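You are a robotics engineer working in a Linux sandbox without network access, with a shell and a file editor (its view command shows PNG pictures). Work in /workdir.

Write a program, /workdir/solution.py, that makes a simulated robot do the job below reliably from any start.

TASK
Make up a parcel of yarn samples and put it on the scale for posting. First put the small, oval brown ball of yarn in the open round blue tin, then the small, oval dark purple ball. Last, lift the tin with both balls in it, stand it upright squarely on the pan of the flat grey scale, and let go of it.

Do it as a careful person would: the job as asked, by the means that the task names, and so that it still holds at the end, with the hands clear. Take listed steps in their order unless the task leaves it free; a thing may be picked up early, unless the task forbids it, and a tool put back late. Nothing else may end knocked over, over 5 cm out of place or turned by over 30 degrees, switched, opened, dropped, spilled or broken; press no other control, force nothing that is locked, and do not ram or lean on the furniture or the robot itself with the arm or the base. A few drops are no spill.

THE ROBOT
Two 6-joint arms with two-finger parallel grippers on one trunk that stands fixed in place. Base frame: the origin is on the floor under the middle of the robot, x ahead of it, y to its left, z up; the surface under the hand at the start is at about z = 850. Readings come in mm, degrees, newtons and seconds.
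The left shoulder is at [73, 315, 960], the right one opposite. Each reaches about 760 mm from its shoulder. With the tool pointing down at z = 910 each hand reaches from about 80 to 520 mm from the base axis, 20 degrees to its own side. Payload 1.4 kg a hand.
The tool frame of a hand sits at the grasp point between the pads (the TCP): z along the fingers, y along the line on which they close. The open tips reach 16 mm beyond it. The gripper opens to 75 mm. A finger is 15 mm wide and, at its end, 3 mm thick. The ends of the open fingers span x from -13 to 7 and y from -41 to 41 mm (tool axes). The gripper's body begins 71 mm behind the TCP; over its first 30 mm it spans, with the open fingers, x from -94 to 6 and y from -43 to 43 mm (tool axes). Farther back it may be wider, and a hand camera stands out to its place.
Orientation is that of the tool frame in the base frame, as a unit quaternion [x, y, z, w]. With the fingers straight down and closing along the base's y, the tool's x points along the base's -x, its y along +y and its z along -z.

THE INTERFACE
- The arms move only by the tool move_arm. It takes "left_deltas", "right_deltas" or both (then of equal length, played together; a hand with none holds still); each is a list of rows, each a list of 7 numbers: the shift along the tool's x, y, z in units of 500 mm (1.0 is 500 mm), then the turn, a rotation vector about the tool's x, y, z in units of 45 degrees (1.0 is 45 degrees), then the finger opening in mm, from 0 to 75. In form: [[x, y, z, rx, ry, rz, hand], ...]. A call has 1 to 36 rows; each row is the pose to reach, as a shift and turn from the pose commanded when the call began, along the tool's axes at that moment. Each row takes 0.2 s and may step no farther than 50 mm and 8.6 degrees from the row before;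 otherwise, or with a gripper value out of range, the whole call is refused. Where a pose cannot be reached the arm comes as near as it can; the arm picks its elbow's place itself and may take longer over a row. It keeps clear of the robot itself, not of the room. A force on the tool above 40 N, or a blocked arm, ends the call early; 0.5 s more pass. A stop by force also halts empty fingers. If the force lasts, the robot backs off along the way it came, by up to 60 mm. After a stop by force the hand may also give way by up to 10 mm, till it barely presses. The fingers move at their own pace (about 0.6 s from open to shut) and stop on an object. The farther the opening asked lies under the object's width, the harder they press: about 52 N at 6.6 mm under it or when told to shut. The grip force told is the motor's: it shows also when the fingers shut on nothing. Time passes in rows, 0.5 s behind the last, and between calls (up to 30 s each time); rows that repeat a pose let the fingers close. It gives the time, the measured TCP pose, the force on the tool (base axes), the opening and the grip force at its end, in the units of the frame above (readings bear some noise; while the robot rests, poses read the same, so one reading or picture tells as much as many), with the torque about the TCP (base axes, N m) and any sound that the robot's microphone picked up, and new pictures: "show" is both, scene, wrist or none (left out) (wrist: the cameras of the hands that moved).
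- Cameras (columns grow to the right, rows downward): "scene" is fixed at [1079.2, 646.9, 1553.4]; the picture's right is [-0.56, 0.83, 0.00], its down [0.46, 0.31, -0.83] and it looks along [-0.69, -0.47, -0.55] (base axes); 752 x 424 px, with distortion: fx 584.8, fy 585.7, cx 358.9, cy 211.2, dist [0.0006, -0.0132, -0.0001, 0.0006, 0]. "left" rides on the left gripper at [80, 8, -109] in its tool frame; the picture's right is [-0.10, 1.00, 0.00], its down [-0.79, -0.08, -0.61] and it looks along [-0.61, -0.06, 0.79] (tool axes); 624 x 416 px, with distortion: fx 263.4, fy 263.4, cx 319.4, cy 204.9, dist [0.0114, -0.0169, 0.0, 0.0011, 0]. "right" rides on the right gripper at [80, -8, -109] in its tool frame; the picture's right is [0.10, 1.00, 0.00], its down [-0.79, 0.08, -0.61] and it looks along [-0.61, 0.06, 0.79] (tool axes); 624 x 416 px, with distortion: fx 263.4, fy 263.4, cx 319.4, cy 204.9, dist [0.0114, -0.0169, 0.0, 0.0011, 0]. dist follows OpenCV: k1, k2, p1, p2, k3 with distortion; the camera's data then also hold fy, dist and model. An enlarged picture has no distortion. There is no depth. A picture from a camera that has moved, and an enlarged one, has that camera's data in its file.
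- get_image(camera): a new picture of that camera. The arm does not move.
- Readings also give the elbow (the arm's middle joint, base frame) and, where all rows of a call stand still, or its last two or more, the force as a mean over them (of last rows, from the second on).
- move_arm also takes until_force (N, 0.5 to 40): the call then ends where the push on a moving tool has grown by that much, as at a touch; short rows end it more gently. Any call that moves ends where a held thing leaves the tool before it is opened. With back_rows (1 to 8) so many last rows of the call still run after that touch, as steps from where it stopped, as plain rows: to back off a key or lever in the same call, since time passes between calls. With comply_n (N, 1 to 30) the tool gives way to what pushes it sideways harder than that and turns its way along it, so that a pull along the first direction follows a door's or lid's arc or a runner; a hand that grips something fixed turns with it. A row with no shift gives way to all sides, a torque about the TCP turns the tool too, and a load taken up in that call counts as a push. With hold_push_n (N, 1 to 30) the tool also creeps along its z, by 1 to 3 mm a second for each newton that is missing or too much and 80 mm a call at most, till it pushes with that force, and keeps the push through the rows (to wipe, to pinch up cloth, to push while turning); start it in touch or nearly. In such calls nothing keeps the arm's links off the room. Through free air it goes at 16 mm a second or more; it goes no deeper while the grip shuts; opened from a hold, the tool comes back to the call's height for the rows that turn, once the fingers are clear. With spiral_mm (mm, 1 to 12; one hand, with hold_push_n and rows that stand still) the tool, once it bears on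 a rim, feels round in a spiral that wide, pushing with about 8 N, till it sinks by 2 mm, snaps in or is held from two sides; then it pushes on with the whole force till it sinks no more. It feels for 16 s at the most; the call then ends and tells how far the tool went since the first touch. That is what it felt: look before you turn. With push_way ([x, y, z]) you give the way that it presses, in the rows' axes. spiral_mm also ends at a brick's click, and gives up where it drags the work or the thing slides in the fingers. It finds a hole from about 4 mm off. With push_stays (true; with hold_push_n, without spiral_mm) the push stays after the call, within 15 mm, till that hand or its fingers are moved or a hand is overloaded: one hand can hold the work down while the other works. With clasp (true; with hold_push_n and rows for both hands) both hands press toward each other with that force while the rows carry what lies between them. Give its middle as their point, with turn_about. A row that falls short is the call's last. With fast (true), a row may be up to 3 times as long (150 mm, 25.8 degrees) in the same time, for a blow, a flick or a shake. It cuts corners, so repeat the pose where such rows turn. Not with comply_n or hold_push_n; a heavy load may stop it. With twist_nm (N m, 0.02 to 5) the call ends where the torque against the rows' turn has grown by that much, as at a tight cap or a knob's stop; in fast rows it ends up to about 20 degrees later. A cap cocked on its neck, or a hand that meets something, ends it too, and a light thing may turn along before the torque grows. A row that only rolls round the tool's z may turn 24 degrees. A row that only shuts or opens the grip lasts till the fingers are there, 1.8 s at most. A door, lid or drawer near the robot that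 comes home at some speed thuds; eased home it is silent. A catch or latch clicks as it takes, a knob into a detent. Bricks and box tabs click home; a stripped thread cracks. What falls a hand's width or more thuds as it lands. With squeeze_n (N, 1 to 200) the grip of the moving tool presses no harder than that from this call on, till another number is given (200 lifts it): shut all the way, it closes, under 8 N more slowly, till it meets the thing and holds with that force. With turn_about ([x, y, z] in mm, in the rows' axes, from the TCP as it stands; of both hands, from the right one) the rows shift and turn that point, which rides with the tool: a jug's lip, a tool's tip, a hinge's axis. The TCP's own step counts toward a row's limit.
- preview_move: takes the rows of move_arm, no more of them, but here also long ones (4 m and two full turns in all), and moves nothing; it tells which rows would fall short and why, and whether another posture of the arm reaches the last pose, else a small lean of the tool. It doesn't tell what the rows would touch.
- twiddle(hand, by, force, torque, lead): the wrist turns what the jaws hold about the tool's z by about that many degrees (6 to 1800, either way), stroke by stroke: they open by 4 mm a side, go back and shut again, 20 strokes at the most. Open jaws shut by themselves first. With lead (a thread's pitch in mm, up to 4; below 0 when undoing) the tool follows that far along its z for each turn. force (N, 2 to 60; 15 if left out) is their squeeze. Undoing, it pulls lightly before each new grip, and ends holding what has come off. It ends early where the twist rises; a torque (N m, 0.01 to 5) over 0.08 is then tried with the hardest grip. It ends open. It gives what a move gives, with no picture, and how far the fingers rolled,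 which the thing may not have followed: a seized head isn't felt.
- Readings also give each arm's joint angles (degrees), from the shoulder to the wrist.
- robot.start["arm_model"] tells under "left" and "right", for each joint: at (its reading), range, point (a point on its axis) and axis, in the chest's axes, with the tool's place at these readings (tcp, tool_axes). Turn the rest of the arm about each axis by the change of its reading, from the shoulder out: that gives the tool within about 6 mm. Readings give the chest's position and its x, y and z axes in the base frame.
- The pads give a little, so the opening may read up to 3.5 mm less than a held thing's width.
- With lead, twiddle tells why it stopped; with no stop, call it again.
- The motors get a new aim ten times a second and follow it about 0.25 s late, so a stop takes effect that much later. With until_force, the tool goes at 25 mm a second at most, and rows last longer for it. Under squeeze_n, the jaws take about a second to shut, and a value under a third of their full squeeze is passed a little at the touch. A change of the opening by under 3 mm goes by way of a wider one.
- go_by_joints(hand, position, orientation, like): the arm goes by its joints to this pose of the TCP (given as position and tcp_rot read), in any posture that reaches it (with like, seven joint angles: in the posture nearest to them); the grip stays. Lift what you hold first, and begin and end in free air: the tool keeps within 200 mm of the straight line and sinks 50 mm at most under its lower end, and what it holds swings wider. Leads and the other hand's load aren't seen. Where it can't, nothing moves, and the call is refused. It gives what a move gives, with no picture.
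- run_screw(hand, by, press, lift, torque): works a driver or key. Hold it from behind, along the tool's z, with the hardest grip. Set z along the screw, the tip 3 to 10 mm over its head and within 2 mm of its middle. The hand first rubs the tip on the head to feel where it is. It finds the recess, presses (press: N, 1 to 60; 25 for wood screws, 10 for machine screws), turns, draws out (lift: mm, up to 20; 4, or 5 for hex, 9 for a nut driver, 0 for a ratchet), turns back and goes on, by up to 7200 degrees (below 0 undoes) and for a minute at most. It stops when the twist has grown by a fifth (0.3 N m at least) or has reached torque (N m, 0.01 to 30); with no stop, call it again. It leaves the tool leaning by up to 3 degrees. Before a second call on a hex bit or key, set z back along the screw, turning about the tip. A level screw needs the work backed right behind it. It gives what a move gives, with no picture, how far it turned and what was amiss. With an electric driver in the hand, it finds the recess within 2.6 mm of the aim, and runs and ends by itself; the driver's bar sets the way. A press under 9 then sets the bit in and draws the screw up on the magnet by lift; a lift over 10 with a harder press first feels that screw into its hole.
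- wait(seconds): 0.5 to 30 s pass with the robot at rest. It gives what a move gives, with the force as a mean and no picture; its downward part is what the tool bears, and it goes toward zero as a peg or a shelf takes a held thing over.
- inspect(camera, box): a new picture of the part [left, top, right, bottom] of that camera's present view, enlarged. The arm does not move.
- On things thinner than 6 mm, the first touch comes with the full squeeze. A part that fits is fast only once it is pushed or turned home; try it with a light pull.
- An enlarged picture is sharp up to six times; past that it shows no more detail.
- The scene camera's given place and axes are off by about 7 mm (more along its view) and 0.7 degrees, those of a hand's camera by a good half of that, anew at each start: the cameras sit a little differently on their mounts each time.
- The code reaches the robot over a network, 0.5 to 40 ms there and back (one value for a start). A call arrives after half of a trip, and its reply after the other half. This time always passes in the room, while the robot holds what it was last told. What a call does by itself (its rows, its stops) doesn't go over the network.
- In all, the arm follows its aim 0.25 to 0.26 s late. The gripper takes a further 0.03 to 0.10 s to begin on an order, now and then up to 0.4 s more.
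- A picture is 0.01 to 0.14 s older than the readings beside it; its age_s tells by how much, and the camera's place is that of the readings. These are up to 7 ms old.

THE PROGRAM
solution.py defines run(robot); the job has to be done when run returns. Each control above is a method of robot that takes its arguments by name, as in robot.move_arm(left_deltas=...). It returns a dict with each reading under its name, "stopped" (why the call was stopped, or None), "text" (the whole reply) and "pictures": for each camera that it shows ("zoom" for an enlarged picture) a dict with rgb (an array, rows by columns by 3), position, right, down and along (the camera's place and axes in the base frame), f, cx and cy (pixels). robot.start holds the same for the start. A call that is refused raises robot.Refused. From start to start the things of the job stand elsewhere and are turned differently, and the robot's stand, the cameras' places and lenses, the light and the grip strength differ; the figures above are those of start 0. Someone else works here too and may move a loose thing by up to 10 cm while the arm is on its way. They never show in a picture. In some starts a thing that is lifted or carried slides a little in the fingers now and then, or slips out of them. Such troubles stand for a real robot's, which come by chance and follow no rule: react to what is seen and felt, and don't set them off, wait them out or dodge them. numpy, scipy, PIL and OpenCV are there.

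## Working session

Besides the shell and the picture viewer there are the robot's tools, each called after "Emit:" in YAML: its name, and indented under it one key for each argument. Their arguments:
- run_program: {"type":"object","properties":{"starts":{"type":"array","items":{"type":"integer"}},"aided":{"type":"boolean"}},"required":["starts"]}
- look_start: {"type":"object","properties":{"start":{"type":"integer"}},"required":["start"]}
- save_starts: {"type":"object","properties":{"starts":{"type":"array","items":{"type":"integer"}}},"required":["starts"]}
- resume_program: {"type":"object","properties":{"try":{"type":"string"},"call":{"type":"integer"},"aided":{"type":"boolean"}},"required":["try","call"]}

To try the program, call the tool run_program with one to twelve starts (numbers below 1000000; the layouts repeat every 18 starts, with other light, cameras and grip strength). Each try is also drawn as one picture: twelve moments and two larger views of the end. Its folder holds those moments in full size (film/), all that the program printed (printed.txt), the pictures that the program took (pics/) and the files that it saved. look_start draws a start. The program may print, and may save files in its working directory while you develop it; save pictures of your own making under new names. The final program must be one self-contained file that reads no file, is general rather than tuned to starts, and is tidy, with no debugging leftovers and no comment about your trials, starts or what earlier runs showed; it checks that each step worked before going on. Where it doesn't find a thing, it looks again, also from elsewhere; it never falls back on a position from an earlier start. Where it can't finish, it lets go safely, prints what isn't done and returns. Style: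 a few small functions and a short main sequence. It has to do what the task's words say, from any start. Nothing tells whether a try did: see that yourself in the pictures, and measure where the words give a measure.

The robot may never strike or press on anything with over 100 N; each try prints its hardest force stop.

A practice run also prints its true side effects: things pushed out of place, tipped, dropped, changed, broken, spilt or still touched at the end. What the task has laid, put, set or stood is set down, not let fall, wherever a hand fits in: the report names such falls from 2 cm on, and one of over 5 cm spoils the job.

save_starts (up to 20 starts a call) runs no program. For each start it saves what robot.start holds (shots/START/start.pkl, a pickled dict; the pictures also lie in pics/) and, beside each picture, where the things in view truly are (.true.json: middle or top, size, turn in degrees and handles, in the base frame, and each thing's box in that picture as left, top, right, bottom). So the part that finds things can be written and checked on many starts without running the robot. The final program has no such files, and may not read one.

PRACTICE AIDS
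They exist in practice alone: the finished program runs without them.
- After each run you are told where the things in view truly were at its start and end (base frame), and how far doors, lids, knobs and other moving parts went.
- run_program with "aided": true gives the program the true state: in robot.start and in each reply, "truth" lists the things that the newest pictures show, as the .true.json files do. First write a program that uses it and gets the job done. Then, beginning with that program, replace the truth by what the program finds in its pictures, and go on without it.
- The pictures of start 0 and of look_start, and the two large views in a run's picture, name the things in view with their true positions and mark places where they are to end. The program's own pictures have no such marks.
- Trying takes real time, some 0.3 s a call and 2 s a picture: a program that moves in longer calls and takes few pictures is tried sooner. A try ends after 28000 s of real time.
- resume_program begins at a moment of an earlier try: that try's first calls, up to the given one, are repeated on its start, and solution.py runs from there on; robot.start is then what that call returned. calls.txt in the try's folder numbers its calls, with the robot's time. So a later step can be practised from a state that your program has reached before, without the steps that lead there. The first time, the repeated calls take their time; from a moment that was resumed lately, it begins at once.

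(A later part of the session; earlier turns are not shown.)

View /workdir/runs/017_start210/film.png

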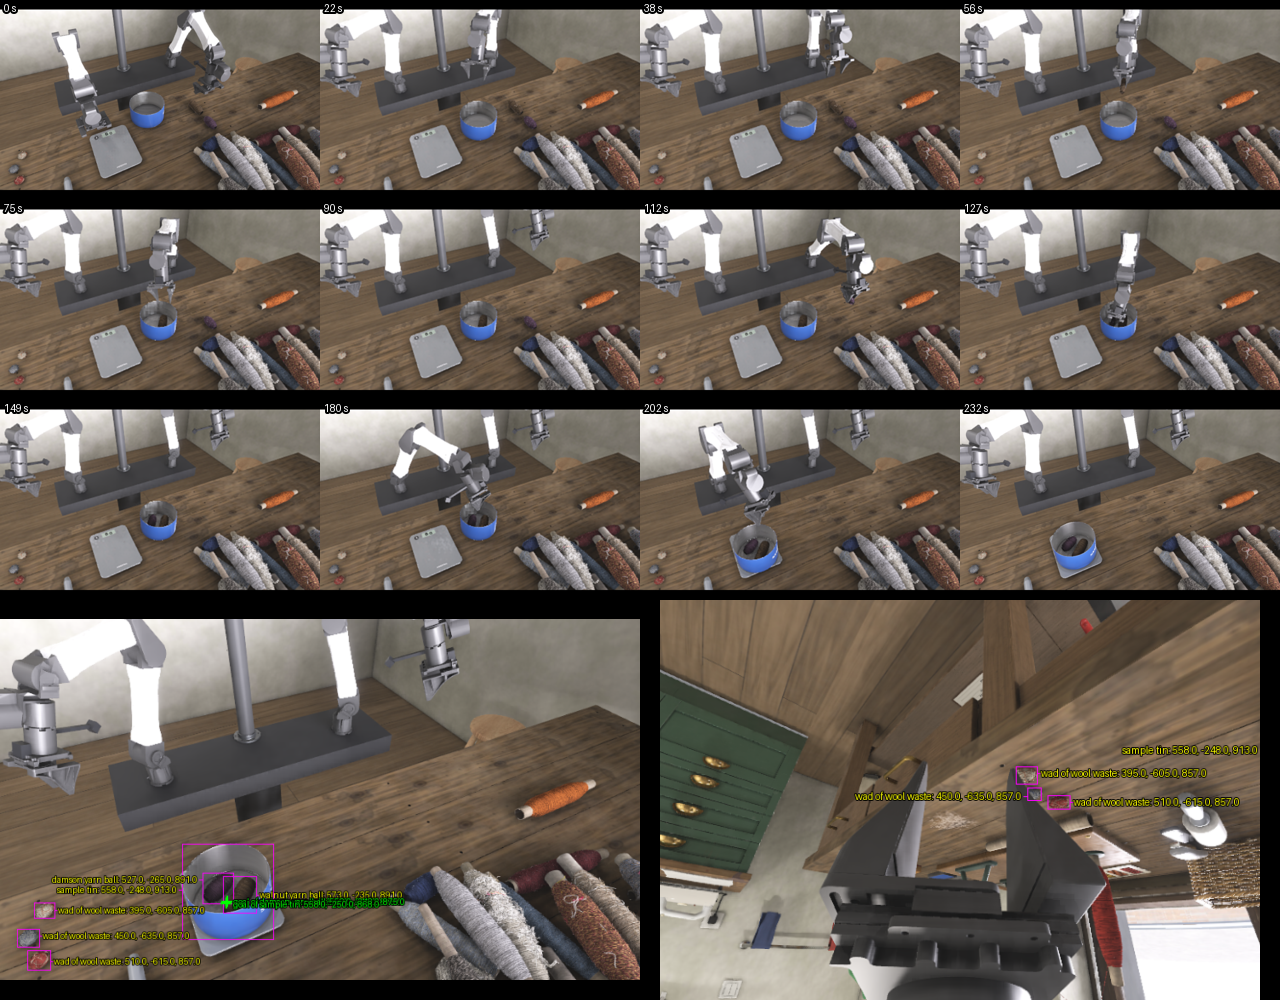

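Emit:
run_program:
  starts: [212,213,214,215,216,217,1018,2021,3024,4027,5030,6033]
  aided: false

```text
start 212: the program ran to its end; ended at 218 s after 120 calls; force stops 0; side effects: none; picture: runs/018_start212/film.png
truly, at the start (base frame, mm): walnut yarn ball middle [435.0, 250.0, 869.0], turned -90.0 degrees; sample tin middle [416.0, 98.0, 895.0], turned -119.0 degrees; damson yarn ball middle [553.0, 250.0, 869.0], turned -90.0 degrees; yarn scale pan top [508.0, -200.0, 868.0], turned -90.0 degrees; yarn scale tare button middle [404.0, -255.0, 869.0], slid to -0.0 (shut 0.0, open 2.0); yarn scale middle [490.0, -200.0, 859.0], turned -90.0 degrees; wad of wool waste middle [345.0, -555.0, 857.0], turned 10.0 degrees; wad of wool waste middle [400.0, -585.0, 857.0], turned -40.0 degrees; wad of wool waste middle [460.0, -565.0, 857.0], turned -90.0 degrees; lint roller middle [652.0, -399.0, 876.0], turned 0.0 degrees; navy yarn ball middle [656.0, 176.0, 873.0], turned -173.0 degrees; lint roller drum middle [708.0, -399.0, 876.0], turned to -0.0 degrees (shut 0.0, open 360.0)
truly, at the end (base frame, mm): walnut yarn ball middle [541.0, -195.0, 891.0], turned -144.0 degrees; sample tin middle [509.0, -197.0, 913.0], turned -145.0 degrees; damson yarn ball middle [493.0, -220.0, 891.0], turned 17.0 degrees; yarn scale pan top [508.0, -200.0, 868.0], turned -90.0 degrees; wad of wool waste middle [345.0, -555.0, 857.0], turned 10.0 degrees; wad of wool waste middle [400.0, -585.0, 857.0], turned -40.0 degrees; wad of wool waste middle [460.0, -565.0, 857.0], turned -90.0 degrees; yarn scale tare button middle [404.0, -255.0, 869.0], slid to -0.0 (shut 0.0, open 2.0); empty paper tube middle [550.0, -690.0, 864.0], turned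 90.0 degrees; rust yarn cop middle [585.0, 675.0, 876.0], turned 83.0 degrees; lint roller middle [652.0, -399.0, 876.0], turned 0.0 degrees
truly, parts that move: yarn scale tare button slides from 0 (shut) to 2 (open) mm: -0 at the start, -0 to -0 on the way, -0 at the end; lint roller drum turns from 0 (shut) to 360 (open) degrees: -0 at the start, -0 to -0 on the way, -0 at the end

start 213: the program ran to its end; ended at 198 s after 108 calls; force stops 0; side effects: none; picture: runs/018_start213/film.png
truly, at the start (base frame, mm): walnut yarn ball middle [435.0, 250.0, 869.0], turned -90.0 degrees; sample tin middle [516.0, 96.0, 895.0], turned 3.0 degrees; damson yarn ball middle [553.0, 250.0, 869.0], turned -90.0 degrees; yarn scale pan top [508.0, -200.0, 868.0], turned -90.0 degrees; yarn scale tare button middle [404.0, -255.0, 869.0], slid to -0.0 (shut 0.0, open 2.0); yarn scale middle [490.0, -200.0, 859.0], turned -90.0 degrees; wad of wool waste middle [400.0, -585.0, 857.0], turned -40.0 degrees; wad of wool waste middle [460.0, -565.0, 857.0], turned -90.0 degrees; navy yarn ball middle [656.0, 176.0, 873.0], turned -173.0 degrees; lint roller drum middle [708.0, -399.0, 876.0], turned to -0.0 degrees (shut 0.0, open 360.0)
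truly, at the end (base frame, mm): walnut yarn ball middle [536.0, -196.0, 891.0], turned -145.0 degrees; sample tin middle [504.0, -200.0, 913.0], turned -28.0 degrees; damson yarn ball middle [488.0, -223.0, 891.0], turned 34.0 degrees; yarn scale pan top [508.0, -200.0, 868.0], turned -90.0 degrees; wad of wool waste middle [345.0, -555.0, 857.0], turned 10.0 degrees; wad of wool waste middle [400.0, -585.0, 857.0], turned -40.0 degrees; wad of wool waste middle [460.0, -565.0, 857.0], turned -90.0 degrees; yarn scale tare button middle [404.0, -255.0, 869.0], slid to -0.0 (shut 0.0, open 2.0); empty paper tube middle [550.0, -690.0, 864.0], turned 90.0 degrees; lint roller middle [652.0, -399.0, 876.0], turned 0.0 degrees; rust yarn cop middle [585.0, 675.0, 876.0], turned 83.0 degrees; yarn scale middle [490.0, -200.0, 859.0], turned -90.0 degrees
truly, parts that move: yarn scale tare button slides from 0 (shut) to 2 (open) mm: -0 at the start, -0 to -0 on the way, -0 at the end; lint roller drum turns from 0 (shut) to 360 (open) degrees: -0 at the start, -0 to -0 on the way, -0 at the end

start 214: the program ran to its end; ended at 239 s after 127 calls; force stops 0; side effects: none; picture: runs/018_start214/film.png
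truly, at the start (base frame, mm): walnut yarn ball middle [585.0, 200.0, 869.0], turned -90.0 degrees; sample tin middle [506.0, -31.0, 895.0], turned -59.0 degrees; damson yarn ball middle [703.0, 200.0, 869.0], turned -90.0 degrees; yarn scale pan top [658.0, -250.0, 868.0], turned -90.0 degrees; yarn scale tare button middle [554.0, -305.0, 869.0], slid to -0.0 (shut 0.0, open 2.0); yarn scale middle [640.0, -250.0, 859.0], turned -90.0 degrees; wad of wool waste middle [495.0, -605.0, 857.0], turned 10.0 degrees; wad of wool waste middle [550.0, -635.0, 857.0], turned -40.0 degrees; wad of wool waste middle [610.0, -615.0, 857.0], turned -90.0 degrees; lint roller middle [802.0, -449.0, 876.0], turned 0.0 degrees; navy yarn ball middle [806.0, 126.0, 873.0], turned -173.0 degrees
truly, at the end (base frame, mm): walnut yarn ball middle [672.0, -250.0, 891.0], turned -159.0 degrees; sample tin middle [653.0, -253.0, 913.0], turned -85.0 degrees; damson yarn ball middle [618.0, -267.0, 891.0], turned 19.0 degrees; wad of wool waste middle [495.0, -605.0, 857.0], turned 10.0 degrees; wad of wool waste middle [550.0, -635.0, 857.0], turned -40.0 degrees; yarn scale tare button middle [554.0, -305.0, 869.0], slid to -0.0 (shut 0.0, open 2.0)
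truly, parts that move: yarn scale tare button slides from 0 (shut) to 2 (open) mm: -0 at the start, -0 to -0 on the way, -0 at the end; lint roller drum turns from 0 (shut) to 360 (open) degrees: -0 at the start, -0 to -0 on the way, -0 at the end

start 215: the program ran to its end; ended at 232 s after 125 calls; force stops 0; side effects: none; picture: runs/018_start215/film.png
truly, at the start (base frame, mm): walnut yarn ball middle [585.0, 200.0, 869.0], turned -90.0 degrees; sample tin middle [524.0, 34.0, 895.0], turned 7.0 degrees; damson yarn ball middle [703.0, 200.0, 869.0], turned -90.0 degrees; yarn scale pan top [658.0, -250.0, 868.0], turned -90.0 degrees; yarn scale tare button middle [554.0, -305.0, 869.0], slid to -0.0 (shut 0.0, open 2.0); yarn scale middle [640.0, -250.0, 859.0], turned -90.0 degrees; wad of wool waste middle [495.0, -605.0, 857.0], turned 10.0 degrees; wad of wool waste middle [550.0, -635.0, 857.0], turned -40.0 degrees; wad of wool waste middle [610.0, -615.0, 857.0], turned -90.0 degrees; lint roller middle [802.0, -449.0, 876.0], turned 0.0 degrees; navy yarn ball middle [806.0, 126.0, 873.0], turned -173.0 degrees
truly, at the end (base frame, mm): walnut yarn ball middle [682.0, -259.0, 892.0], turned -164.0 degrees; sample tin middle [654.0, -254.0, 913.0], turned -28.0 degrees; damson yarn ball middle [631.0, -269.0, 891.0], turned 21.0 degrees; wad of wool waste middle [495.0, -605.0, 857.0], turned 10.0 degrees; wad of wool waste middle [550.0, -635.0, 857.0], turned -40.0 degrees; yarn scale tare button middle [554.0, -305.0, 869.0], slid to -0.0 (shut 0.0, open 2.0); wad of wool waste middle [610.0, -615.0, 857.0], turned -90.0 degrees
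truly, parts that move: yarn scale tare button slides from 0 (shut) to 2 (open) mm: -0 at the start, -0 to -0 on the way, -0 at the end; lint roller drum turns from 0 (shut) to 360 (open) degrees: -0 at the start, -0 to -0 on the way, -0 at the end

start 216: the program ran to its end; ended at 232 s after 127 calls; force stops 0; side effects: none; picture: runs/018_start216/film.png
truly, at the start (base frame, mm): walnut yarn ball middle [485.0, 300.0, 869.0], turned -90.0 degrees; sample tin middle [516.0, 82.0, 895.0], turned 136.0 degrees; damson yarn ball middle [603.0, 300.0, 869.0], turned -90.0 degrees; yarn scale pan top [558.0, -150.0, 868.0], turned -90.0 degrees; wad of wool waste middle [395.0, -505.0, 857.0], turned 10.0 degrees; yarn scale middle [540.0, -150.0, 859.0], turned -90.0 degrees; wad of wool waste middle [450.0, -535.0, 857.0], turned -40.0 degrees; wad of wool waste middle [510.0, -515.0, 857.0], turned -90.0 degrees; lint roller middle [702.0, -349.0, 876.0], turned 0.0 degrees; lint roller drum middle [758.0, -349.0, 876.0], turned to -0.0 degrees (shut 0.0, open 360.0); rust yarn cop middle [635.0, 725.0, 876.0], turned 83.0 degrees; empty paper tube middle [600.0, -640.0, 864.0], turned 90.0 degrees
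truly, at the end (base frame, mm): walnut yarn ball middle [588.0, -139.0, 891.0], turned -140.0 degrees; sample tin middle [558.0, -149.0, 913.0], turned 112.0 degrees; damson yarn ball middle [539.0, -175.0, 891.0], turned 35.0 degrees; wad of wool waste middle [395.0, -505.0, 857.0], turned 10.0 degrees; wad of wool waste middle [450.0, -535.0, 857.0], turned -40.0 degrees; wad of wool waste middle [510.0, -515.0, 857.0], turned -90.0 degrees; yarn scale tare button middle [454.0, -205.0, 869.0], slid to -0.0 (shut 0.0, open 2.0); empty paper tube middle [600.0, -640.0, 864.0], turned 90.0 degrees
truly, parts that move: lint roller drum turns from 0 (shut) to 360 (open) degrees: -0 at the start, -0 to -0 on the way, -0 at the end; yarn scale tare button slides from 0 (shut) to 2 (open) mm: -0 at the start, -0 to -0 on the way, -0 at the end

start 217: the program ran to its end; ended at 196 s after 101 calls; force stops 0; side effects: none; picture: runs/018_start217/film.png
truly, at the start (base frame, mm): walnut yarn ball middle [485.0, 100.0, 869.0], turned -90.0 degrees; sample tin middle [468.0, -48.0, 895.0], turned 159.0 degrees; damson yarn ball middle [603.0, 100.0, 869.0], turned -90.0 degrees; yarn scale pan top [558.0, -350.0, 868.0], turned -90.0 degrees; yarn scale tare button middle [454.0, -405.0, 869.0], slid to -0.0 (shut 0.0, open 2.0); yarn scale middle [540.0, -350.0, 859.0], turned -90.0 degrees; rust yarn cop middle [635.0, 525.0, 876.0], turned 83.0 degrees; lint roller middle [702.0, -549.0, 876.0], turned 0.0 degrees; maroon yarn cop middle [799.0, 327.0, 873.0], turned -6.0 degrees; navy yarn ball middle [706.0, 26.0, 873.0], turned -173.0 degrees; lint roller drum middle [758.0, -549.0, 876.0], turned to -0.0 degrees (shut 0.0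, open 360.0)
truly, at the end (base frame, mm): walnut yarn ball middle [586.0, -366.0, 891.0], turned -174.0 degrees; sample tin middle [562.0, -354.0, 913.0], turned 119.0 degrees; damson yarn ball middle [526.0, -362.0, 891.0], turned -170.0 degrees; yarn scale tare button middle [454.0, -405.0, 869.0], slid to -0.0 (shut 0.0, open 2.0); wad of wool waste middle [395.0, -705.0, 857.0], turned 10.0 degrees; wad of wool waste middle [450.0, -735.0, 857.0], turned -40.0 degrees; yarn scale middle [540.0, -350.0, 859.0], turned -90.0 degrees; wad of wool waste middle [510.0, -715.0, 857.0], turned -90.0 degrees; rust yarn cop middle [635.0, 525.0, 876.0], turned 83.0 degrees
truly, parts that move: yarn scale tare button slides from 0 (shut) to 2 (open) mm: -0 at the start, -0 to -0 on the way, -0 at the end; lint roller drum turns from 0 (shut) to 360 (open) degrees: -0 at the start, -0 to -0 on the way, -0 at the end

start 1018: the program ran to its end; ended at 211 s after 106 calls; force stops 0; side effects: none; picture: runs/018_start1018/film.png
truly, at the start (base frame, mm): walnut yarn ball middle [585.0, 200.0, 869.0], turned -90.0 degrees; sample tin middle [499.0, -3.0, 895.0], turned 95.0 degrees; damson yarn ball middle [703.0, 200.0, 869.0], turned -90.0 degrees; yarn scale pan top [658.0, -250.0, 868.0], turned -90.0 degrees; yarn scale tare button middle [554.0, -305.0, 869.0], slid to -0.0 (shut 0.0, open 2.0); yarn scale middle [640.0, -250.0, 859.0], turned -90.0 degrees; wad of wool waste middle [495.0, -605.0, 857.0], turned 10.0 degrees; wad of wool waste middle [550.0, -635.0, 857.0], turned -40.0 degrees; wad of wool waste middle [610.0, -615.0, 857.0], turned -90.0 degrees; lint roller middle [802.0, -449.0, 876.0], turned 0.0 degrees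; navy yarn ball middle [806.0, 126.0, 873.0], turned -173.0 degrees
truly, at the end (base frame, mm): walnut yarn ball middle [677.0, -238.0, 891.0], turned -158.0 degrees; sample tin middle [657.0, -246.0, 913.0], turned 66.0 degrees; damson yarn ball middle [633.0, -263.0, 892.0], turned 23.0 degrees; yarn scale pan top [658.0, -250.0, 868.0], turned -90.0 degrees; wad of wool waste middle [495.0, -605.0, 857.0], turned 10.0 degrees; wad of wool waste middle [550.0, -635.0, 857.0], turned -40.0 degrees; yarn scale tare button middle [554.0, -305.0, 869.0], slid to -0.0 (shut 0.0, open 2.0)
truly, parts that move: yarn scale tare button slides from 0 (shut) to 2 (open) mm: -0 at the start, -0 to -0 on the way, -0 at the end; lint roller drum turns from 0 (shut) to 360 (open) degrees: -0 at the start, -0 to -0 on the way, -0 at the end

start 2021: the program ran to its end; ended at 221 s after 119 calls; force stops 0; side effects: none; picture: runs/018_start2021/film.png
truly, at the start (base frame, mm): walnut yarn ball middle [485.0, 200.0, 869.0], turned -90.0 degrees; sample tin middle [543.0, 42.0, 895.0], turned 54.0 degrees; damson yarn ball middle [603.0, 200.0, 869.0], turned -90.0 degrees; yarn scale pan top [558.0, -250.0, 868.0], turned -90.0 degrees; yarn scale tare button middle [454.0, -305.0, 869.0], slid to -0.0 (shut 0.0, open 2.0); yarn scale middle [540.0, -250.0, 859.0], turned -90.0 degrees; lint roller middle [702.0, -449.0, 876.0], turned 0.0 degrees; wad of wool waste middle [395.0, -605.0, 857.0], turned 10.0 degrees; wad of wool waste middle [510.0, -615.0, 857.0], turned -90.0 degrees; wad of wool waste middle [450.0, -635.0, 857.0], turned -40.0 degrees; navy yarn ball middle [706.0, 126.0, 873.0], turned -173.0 degrees; lint roller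 drum middle [758.0, -449.0, 876.0], turned to -0.0 degrees (shut 0.0, open 360.0); rust yarn cop middle [635.0, 625.0, 876.0], turned 83.0 degrees; maroon yarn cop middle [799.0, 427.0, 873.0], turned -6.0 degrees
truly, at the end (base frame, mm): walnut yarn ball middle [579.0, -250.0, 891.0], turned -151.0 degrees; sample tin middle [555.0, -247.0, 913.0], turned 24.0 degrees; damson yarn ball middle [534.0, -270.0, 891.0], turned 33.0 degrees; yarn scale pan top [558.0, -250.0, 868.0], turned -90.0 degrees; wad of wool waste middle [395.0, -605.0, 857.0], turned 10.0 degrees; wad of wool waste middle [450.0, -635.0, 857.0], turned -40.0 degrees; yarn scale tare button middle [454.0, -305.0, 869.0], slid to -0.0 (shut 0.0, open 2.0); wad of wool waste middle [510.0, -615.0, 857.0], turned -90.0 degrees; yarn scale middle [540.0, -250.0, 859.0], turned -90.0 degrees
truly, parts that move: yarn scale tare button slides from 0 (shut) to 2 (open) mm: -0 at the start, -0 to -0 on the way, -0 at the end; lint roller drum turns from 0 (shut) to 360 (open) degrees: -0 at the start, -0 to -0 on the way, -0 at the end

start 3024: the program ran to its end; ended at 228 s after 126 calls; force stops 0; side effects: none; picture: runs/018_start3024/film.png
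truly, at the start (base frame, mm): walnut yarn ball middle [485.0, 300.0, 869.0], turned -90.0 degrees; sample tin middle [516.0, 82.0, 895.0], turned 136.0 degrees; damson yarn ball middle [603.0, 300.0, 869.0], turned -90.0 degrees; yarn scale pan top [558.0, -150.0, 868.0], turned -90.0 degrees; yarn scale tare button middle [454.0, -205.0, 869.0], slid to -0.0 (shut 0.0, open 2.0); yarn scale middle [540.0, -150.0, 859.0], turned -90.0 degrees; wad of wool waste middle [450.0, -535.0, 857.0], turned -40.0 degrees; wad of wool waste middle [510.0, -515.0, 857.0], turned -90.0 degrees; lint roller middle [702.0, -349.0, 876.0], turned 0.0 degrees; lint roller drum middle [758.0, -349.0, 876.0], turned to -0.0 degrees (shut 0.0, open 360.0); rust yarn cop middle [635.0, 725.0, 876.0], turned 83.0 degrees; empty paper tube middle [600.0, -640.0, 864.0], turned 90.0 degrees
truly, at the end (base frame, mm): walnut yarn ball middle [583.0, -135.0, 891.0], turned -140.0 degrees; sample tin middle [557.0, -151.0, 913.0], turned 112.0 degrees; damson yarn ball middle [529.0, -172.0, 891.0], turned -144.0 degrees; wad of wool waste middle [395.0, -505.0, 857.0], turned 10.0 degrees; wad of wool waste middle [450.0, -535.0, 857.0], turned -40.0 degrees; wad of wool waste middle [510.0, -515.0, 857.0], turned -90.0 degrees; yarn scale tare button middle [454.0, -205.0, 869.0], slid to -0.0 (shut 0.0, open 2.0); empty paper tube middle [600.0, -640.0, 864.0], turned 90.0 degrees
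truly, parts that move: yarn scale tare button slides from 0 (shut) to 2 (open) mm: -0 at the start, -0 to -0 on the way, -0 at the end; lint roller drum turns from 0 (shut) to 360 (open) degrees: -0 at the start, -0 to -0 on the way, -0 at the end

start 4027: the program ran to its end; ended at 199 s after 101 calls; force stops 0; side effects: none; picture: runs/018_start4027/film.png
truly, at the start (base frame, mm): walnut yarn ball middle [485.0, 200.0, 869.0], turned -90.0 degrees; sample tin middle [502.0, 34.0, 895.0], turned -16.0 degrees; damson yarn ball middle [603.0, 200.0, 869.0], turned -90.0 degrees; yarn scale pan top [558.0, -250.0, 868.0], turned -90.0 degrees; yarn scale tare button middle [454.0, -305.0, 869.0], slid to -0.0 (shut 0.0, open 2.0); yarn scale middle [540.0, -250.0, 859.0], turned -90.0 degrees; lint roller middle [702.0, -449.0, 876.0], turned 0.0 degrees; wad of wool waste middle [395.0, -605.0, 857.0], turned 10.0 degrees; wad of wool waste middle [510.0, -615.0, 857.0], turned -90.0 degrees; wad of wool waste middle [450.0, -635.0, 857.0], turned -40.0 degrees; navy yarn ball middle [706.0, 126.0, 873.0], turned -173.0 degrees; lint roller drum middle [758.0, -449.0, 876.0], turned to -0.0 degrees (shut 0.0, open 360.0); rust yarn cop middle [635.0, 625.0, 876.0], turned 83.0 degrees; maroon yarn cop middle [799.0, 427.0, 873.0], turned -6.0 degrees
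truly, at the end (base frame, mm): walnut yarn ball middle [587.0, -249.0, 891.0], turned -158.0 degrees; sample tin middle [562.0, -254.0, 913.0], turned -51.0 degrees; damson yarn ball middle [527.0, -263.0, 891.0], turned -157.0 degrees; wad of wool waste middle [395.0, -605.0, 857.0], turned 10.0 degrees; wad of wool waste middle [450.0, -635.0, 857.0], turned -40.0 degrees; yarn scale tare button middle [454.0, -305.0, 869.0], slid to -0.0 (shut 0.0, open 2.0); wad of wool waste middle [510.0, -615.0, 857.0], turned -90.0 degrees; yarn scale middle [540.0, -250.0, 859.0], turned -90.0 degrees
truly, parts that move: yarn scale tare button slides from 0 (shut) to 2 (open) mm: -0 at the start, -0 to -0 on the way, -0 at the end; lint roller drum turns from 0 (shut) to 360 (open) degrees: -0 at the start, -0 to -0 on the way, -0 at the end

start 5030: the program ran to its end; ended at 220 s after 119 calls; force stops 0; side effects: none; picture: runs/018_start5030/film.png
truly, at the start (base frame, mm): walnut yarn ball middle [485.0, 250.0, 869.0], turned -90.0 degrees; sample tin middle [442.0, 31.0, 895.0], turned 130.0 degrees; damson yarn ball middle [603.0, 250.0, 869.0], turned -90.0 degrees; yarn scale pan top [558.0, -200.0, 868.0], turned -90.0 degrees; yarn scale tare button middle [454.0, -255.0, 869.0], slid to -0.0 (shut 0.0, open 2.0); yarn scale middle [540.0, -200.0, 859.0], turned -90.0 degrees; wad of wool waste middle [395.0, -555.0, 857.0], turned 10.0 degrees; lint roller middle [702.0, -399.0, 876.0], turned 0.0 degrees; wad of wool waste middle [510.0, -565.0, 857.0], turned -90.0 degrees; wad of wool waste middle [450.0, -585.0, 857.0], turned -40.0 degrees; navy yarn ball middle [706.0, 176.0, 873.0], turned -173.0 degrees; lint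 roller drum middle [758.0, -399.0, 876.0], turned to -0.0 degrees (shut 0.0, open 360.0); empty paper tube middle [600.0, -690.0, 864.0], turned 90.0 degrees; maroon yarn cop middle [799.0, 477.0, 873.0], turned -6.0 degrees; rust yarn cop middle [635.0, 675.0, 876.0], turned 83.0 degrees
truly, at the end (base frame, mm): walnut yarn ball middle [581.0, -204.0, 891.0], turned -162.0 degrees; sample tin middle [553.0, -201.0, 913.0], turned 100.0 degrees; damson yarn ball middle [531.0, -219.0, 891.0], turned 10.0 degrees; wad of wool waste middle [395.0, -555.0, 857.0], turned 10.0 degrees; wad of wool waste middle [450.0, -585.0, 857.0], turned -40.0 degrees; wad of wool waste middle [510.0, -565.0, 857.0], turned -90.0 degrees; yarn scale tare button middle [454.0, -255.0, 869.0], slid to -0.0 (shut 0.0, open 2.0)
truly, parts that move: yarn scale tare button slides from 0 (shut) to 2 (open) mm: -0 at the start, -0 to -0 on the way, -0 at the end; lint roller drum turns from 0 (shut) to 360 (open) degrees: -0 at the start, -0 to -0 on the way, -0 at the end

start 6033: the program ran to its end; ended at 280 s after 157 calls; force stops 0; side effects: none; picture: runs/018_start6033/film.png
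truly, at the start (base frame, mm): walnut yarn ball middle [585.0, 200.0, 869.0], turned -90.0 degrees; sample tin middle [509.0, 58.0, 895.0], turned 0.0 degrees; damson yarn ball middle [703.0, 200.0, 869.0], turned -90.0 degrees; yarn scale pan top [658.0, -250.0, 868.0], turned -90.0 degrees; yarn scale tare button middle [554.0, -305.0, 869.0], slid to -0.0 (shut 0.0, open 2.0); yarn scale middle [640.0, -250.0, 859.0], turned -90.0 degrees; wad of wool waste middle [495.0, -605.0, 857.0], turned 10.0 degrees; wad of wool waste middle [550.0, -635.0, 857.0], turned -40.0 degrees; wad of wool waste middle [610.0, -615.0, 857.0], turned -90.0 degrees; lint roller middle [802.0, -449.0, 876.0], turned 0.0 degrees; navy yarn ball middle [806.0, 126.0, 873.0], turned -173.0 degrees
truly, at the end (base frame, mm): walnut yarn ball middle [653.0, -267.0, 892.0], turned -137.0 degrees; sample tin middle [653.0, -253.0, 913.0], turned -35.0 degrees; damson yarn ball middle [611.0, -289.0, 891.0], turned 49.0 degrees; yarn scale pan top [658.0, -250.0, 868.0], turned -90.0 degrees; wad of wool waste middle [495.0, -605.0, 857.0], turned 10.0 degrees; wad of wool waste middle [550.0, -635.0, 857.0], turned -40.0 degrees; yarn scale tare button middle [554.0, -305.0, 869.0], slid to -0.0 (shut 0.0, open 2.0)
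truly, parts that move: yarn scale tare button slides from 0 (shut) to 2 (open) mm: -0 at the start, -0 to -0 on the way, -0 at the end; lint roller drum turns from 0 (shut) to 360 (open) degrees: -0 at the start, -0 to -0 on the way, -0 at the end
the right arm stopped: stopped in row 24 (right hand): the held thing left the tool; the commanded pose is now the measured one
```

```bash
cd /workdir && for d in runs/018*; do echo "$d: $(cat $d/printed.txt | tr '\n' '|')"; done; cmp solution.py runs/018_start6033/solution.py && cmp solution.py runs/017_start200/solution.py && echo identical; ls runs/018_start6033/film runs/018_start6033/pics | tr '\n' ' '
```

```text
runs/018_start1018: 
runs/018_start2021: 
runs/018_start212: 
runs/018_start213: 
runs/018_start214: 
runs/018_start215: 
runs/018_start216: 
runs/018_start217: 
runs/018_start3024: 
runs/018_start4027: 
runs/018_start5030: 
runs/018_start6033: the right arm stopped: stopped in row 24 (right hand): the held thing left the tool; the commanded pose is now the measured one|
identical
runs/018_start6033/film: 00_0s.png 01_21s.png 02_46s.png 03_64s.png 04_80s.png 05_104s.png 06_117s.png 07_139s.png 08_174s.png 09_207s.png 10_245s.png 11_280s.png  runs/018_start6033/pics: 000_left.json 000_left.png 000_right.json 000_right.png 000_scene.json 000_scene.png 009_zoom.json 009_zoom.png 012_zoom.json 012_zoom.png 013_zoom.json 013_zoom.png 015_zoom.json 015_zoom.png 018_zoom.json 018_zoom.png 019_zoom.json 019_zoom.png 022_zoom.json 022_zoom.png 027_zoom.json 027_zoom.png 039_zoom.json 039_zoom.png 055_zoom.json 055_zoom.png 058_zoom.json 058_zoom.png 061_zoom.json 061_zoom.png 064_zoom.json 064_zoom.png 065_zoom.json 065_zoom.png 066_zoom.json 066_zoom.png 067_zoom.json 067_zoom.png 070_zoom.json 070_zoom.png 076_zoom.json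 076_zoom.png 089_zoom.json 089_zoom.png 103_zoom.json 103_zoom.png 105_zoom.json 105_zoom.png 110_zoom.json 110_zoom.png 111_zoom.json 111_zoom.png 112_zoom.json 112_zoom.png 113_zoom.json 113_zoom.png 116_zoom.json 116_zoom.png 117_zoom.json 117_zoom.png 119_zoom.json 119_zoom.png 138_zoom.json 138_zoom.png 140_zoom.json 140_zoom.png 142_zoom.json 142_zoom.png 166_zoom.json 166_zoom.png 168_zoom.json 168_zoom.png 169_zoom.json 169_zoom.png 184_zoom.json 184_zoom.png 186_zoom.json 186_zoom.png 187_zoom.json 187_zoom.png 
```

View /workdir/runs/018_start6033/film.png

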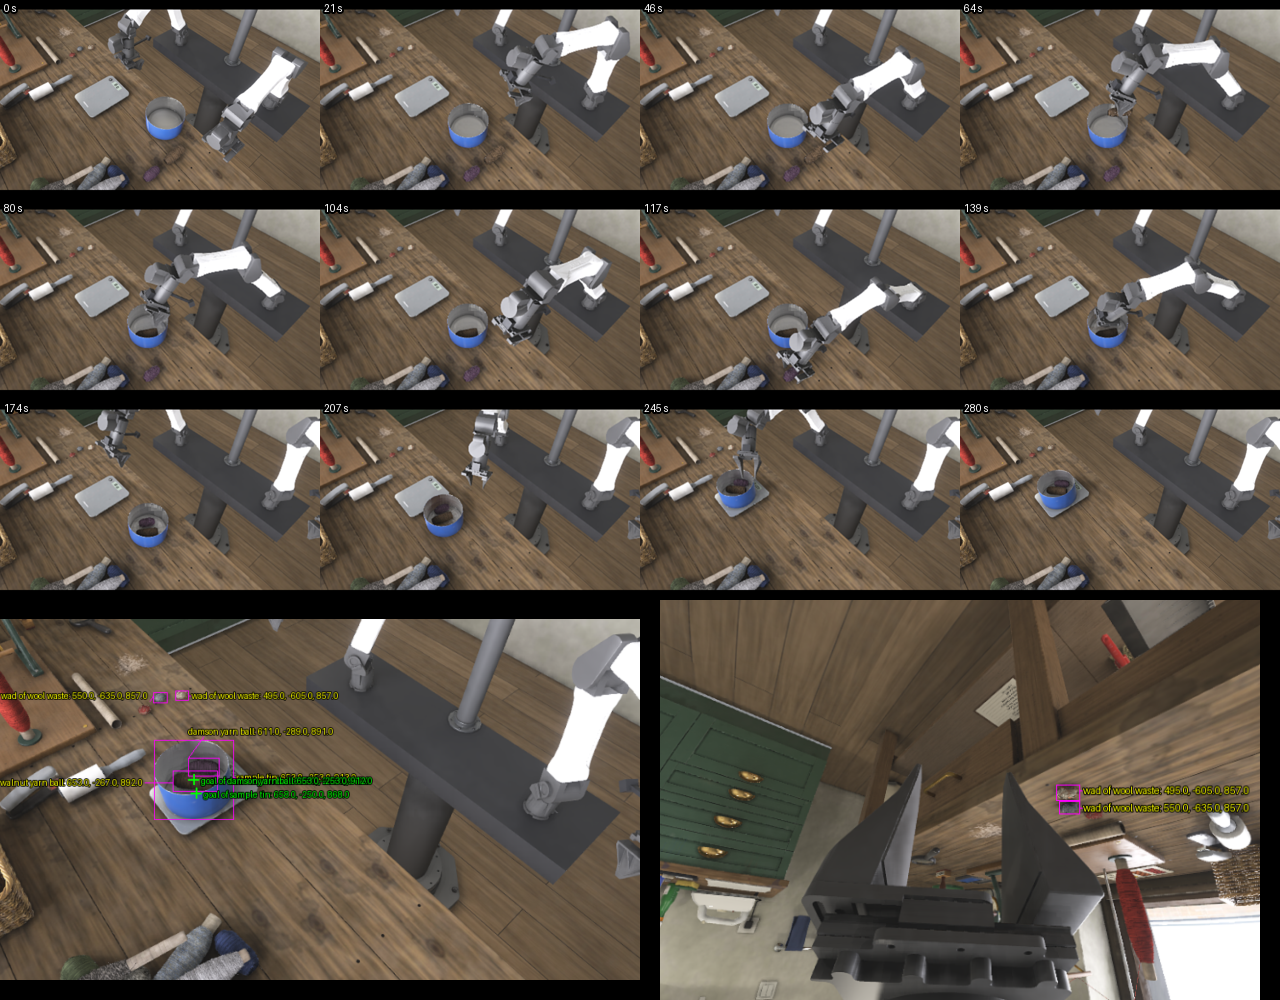

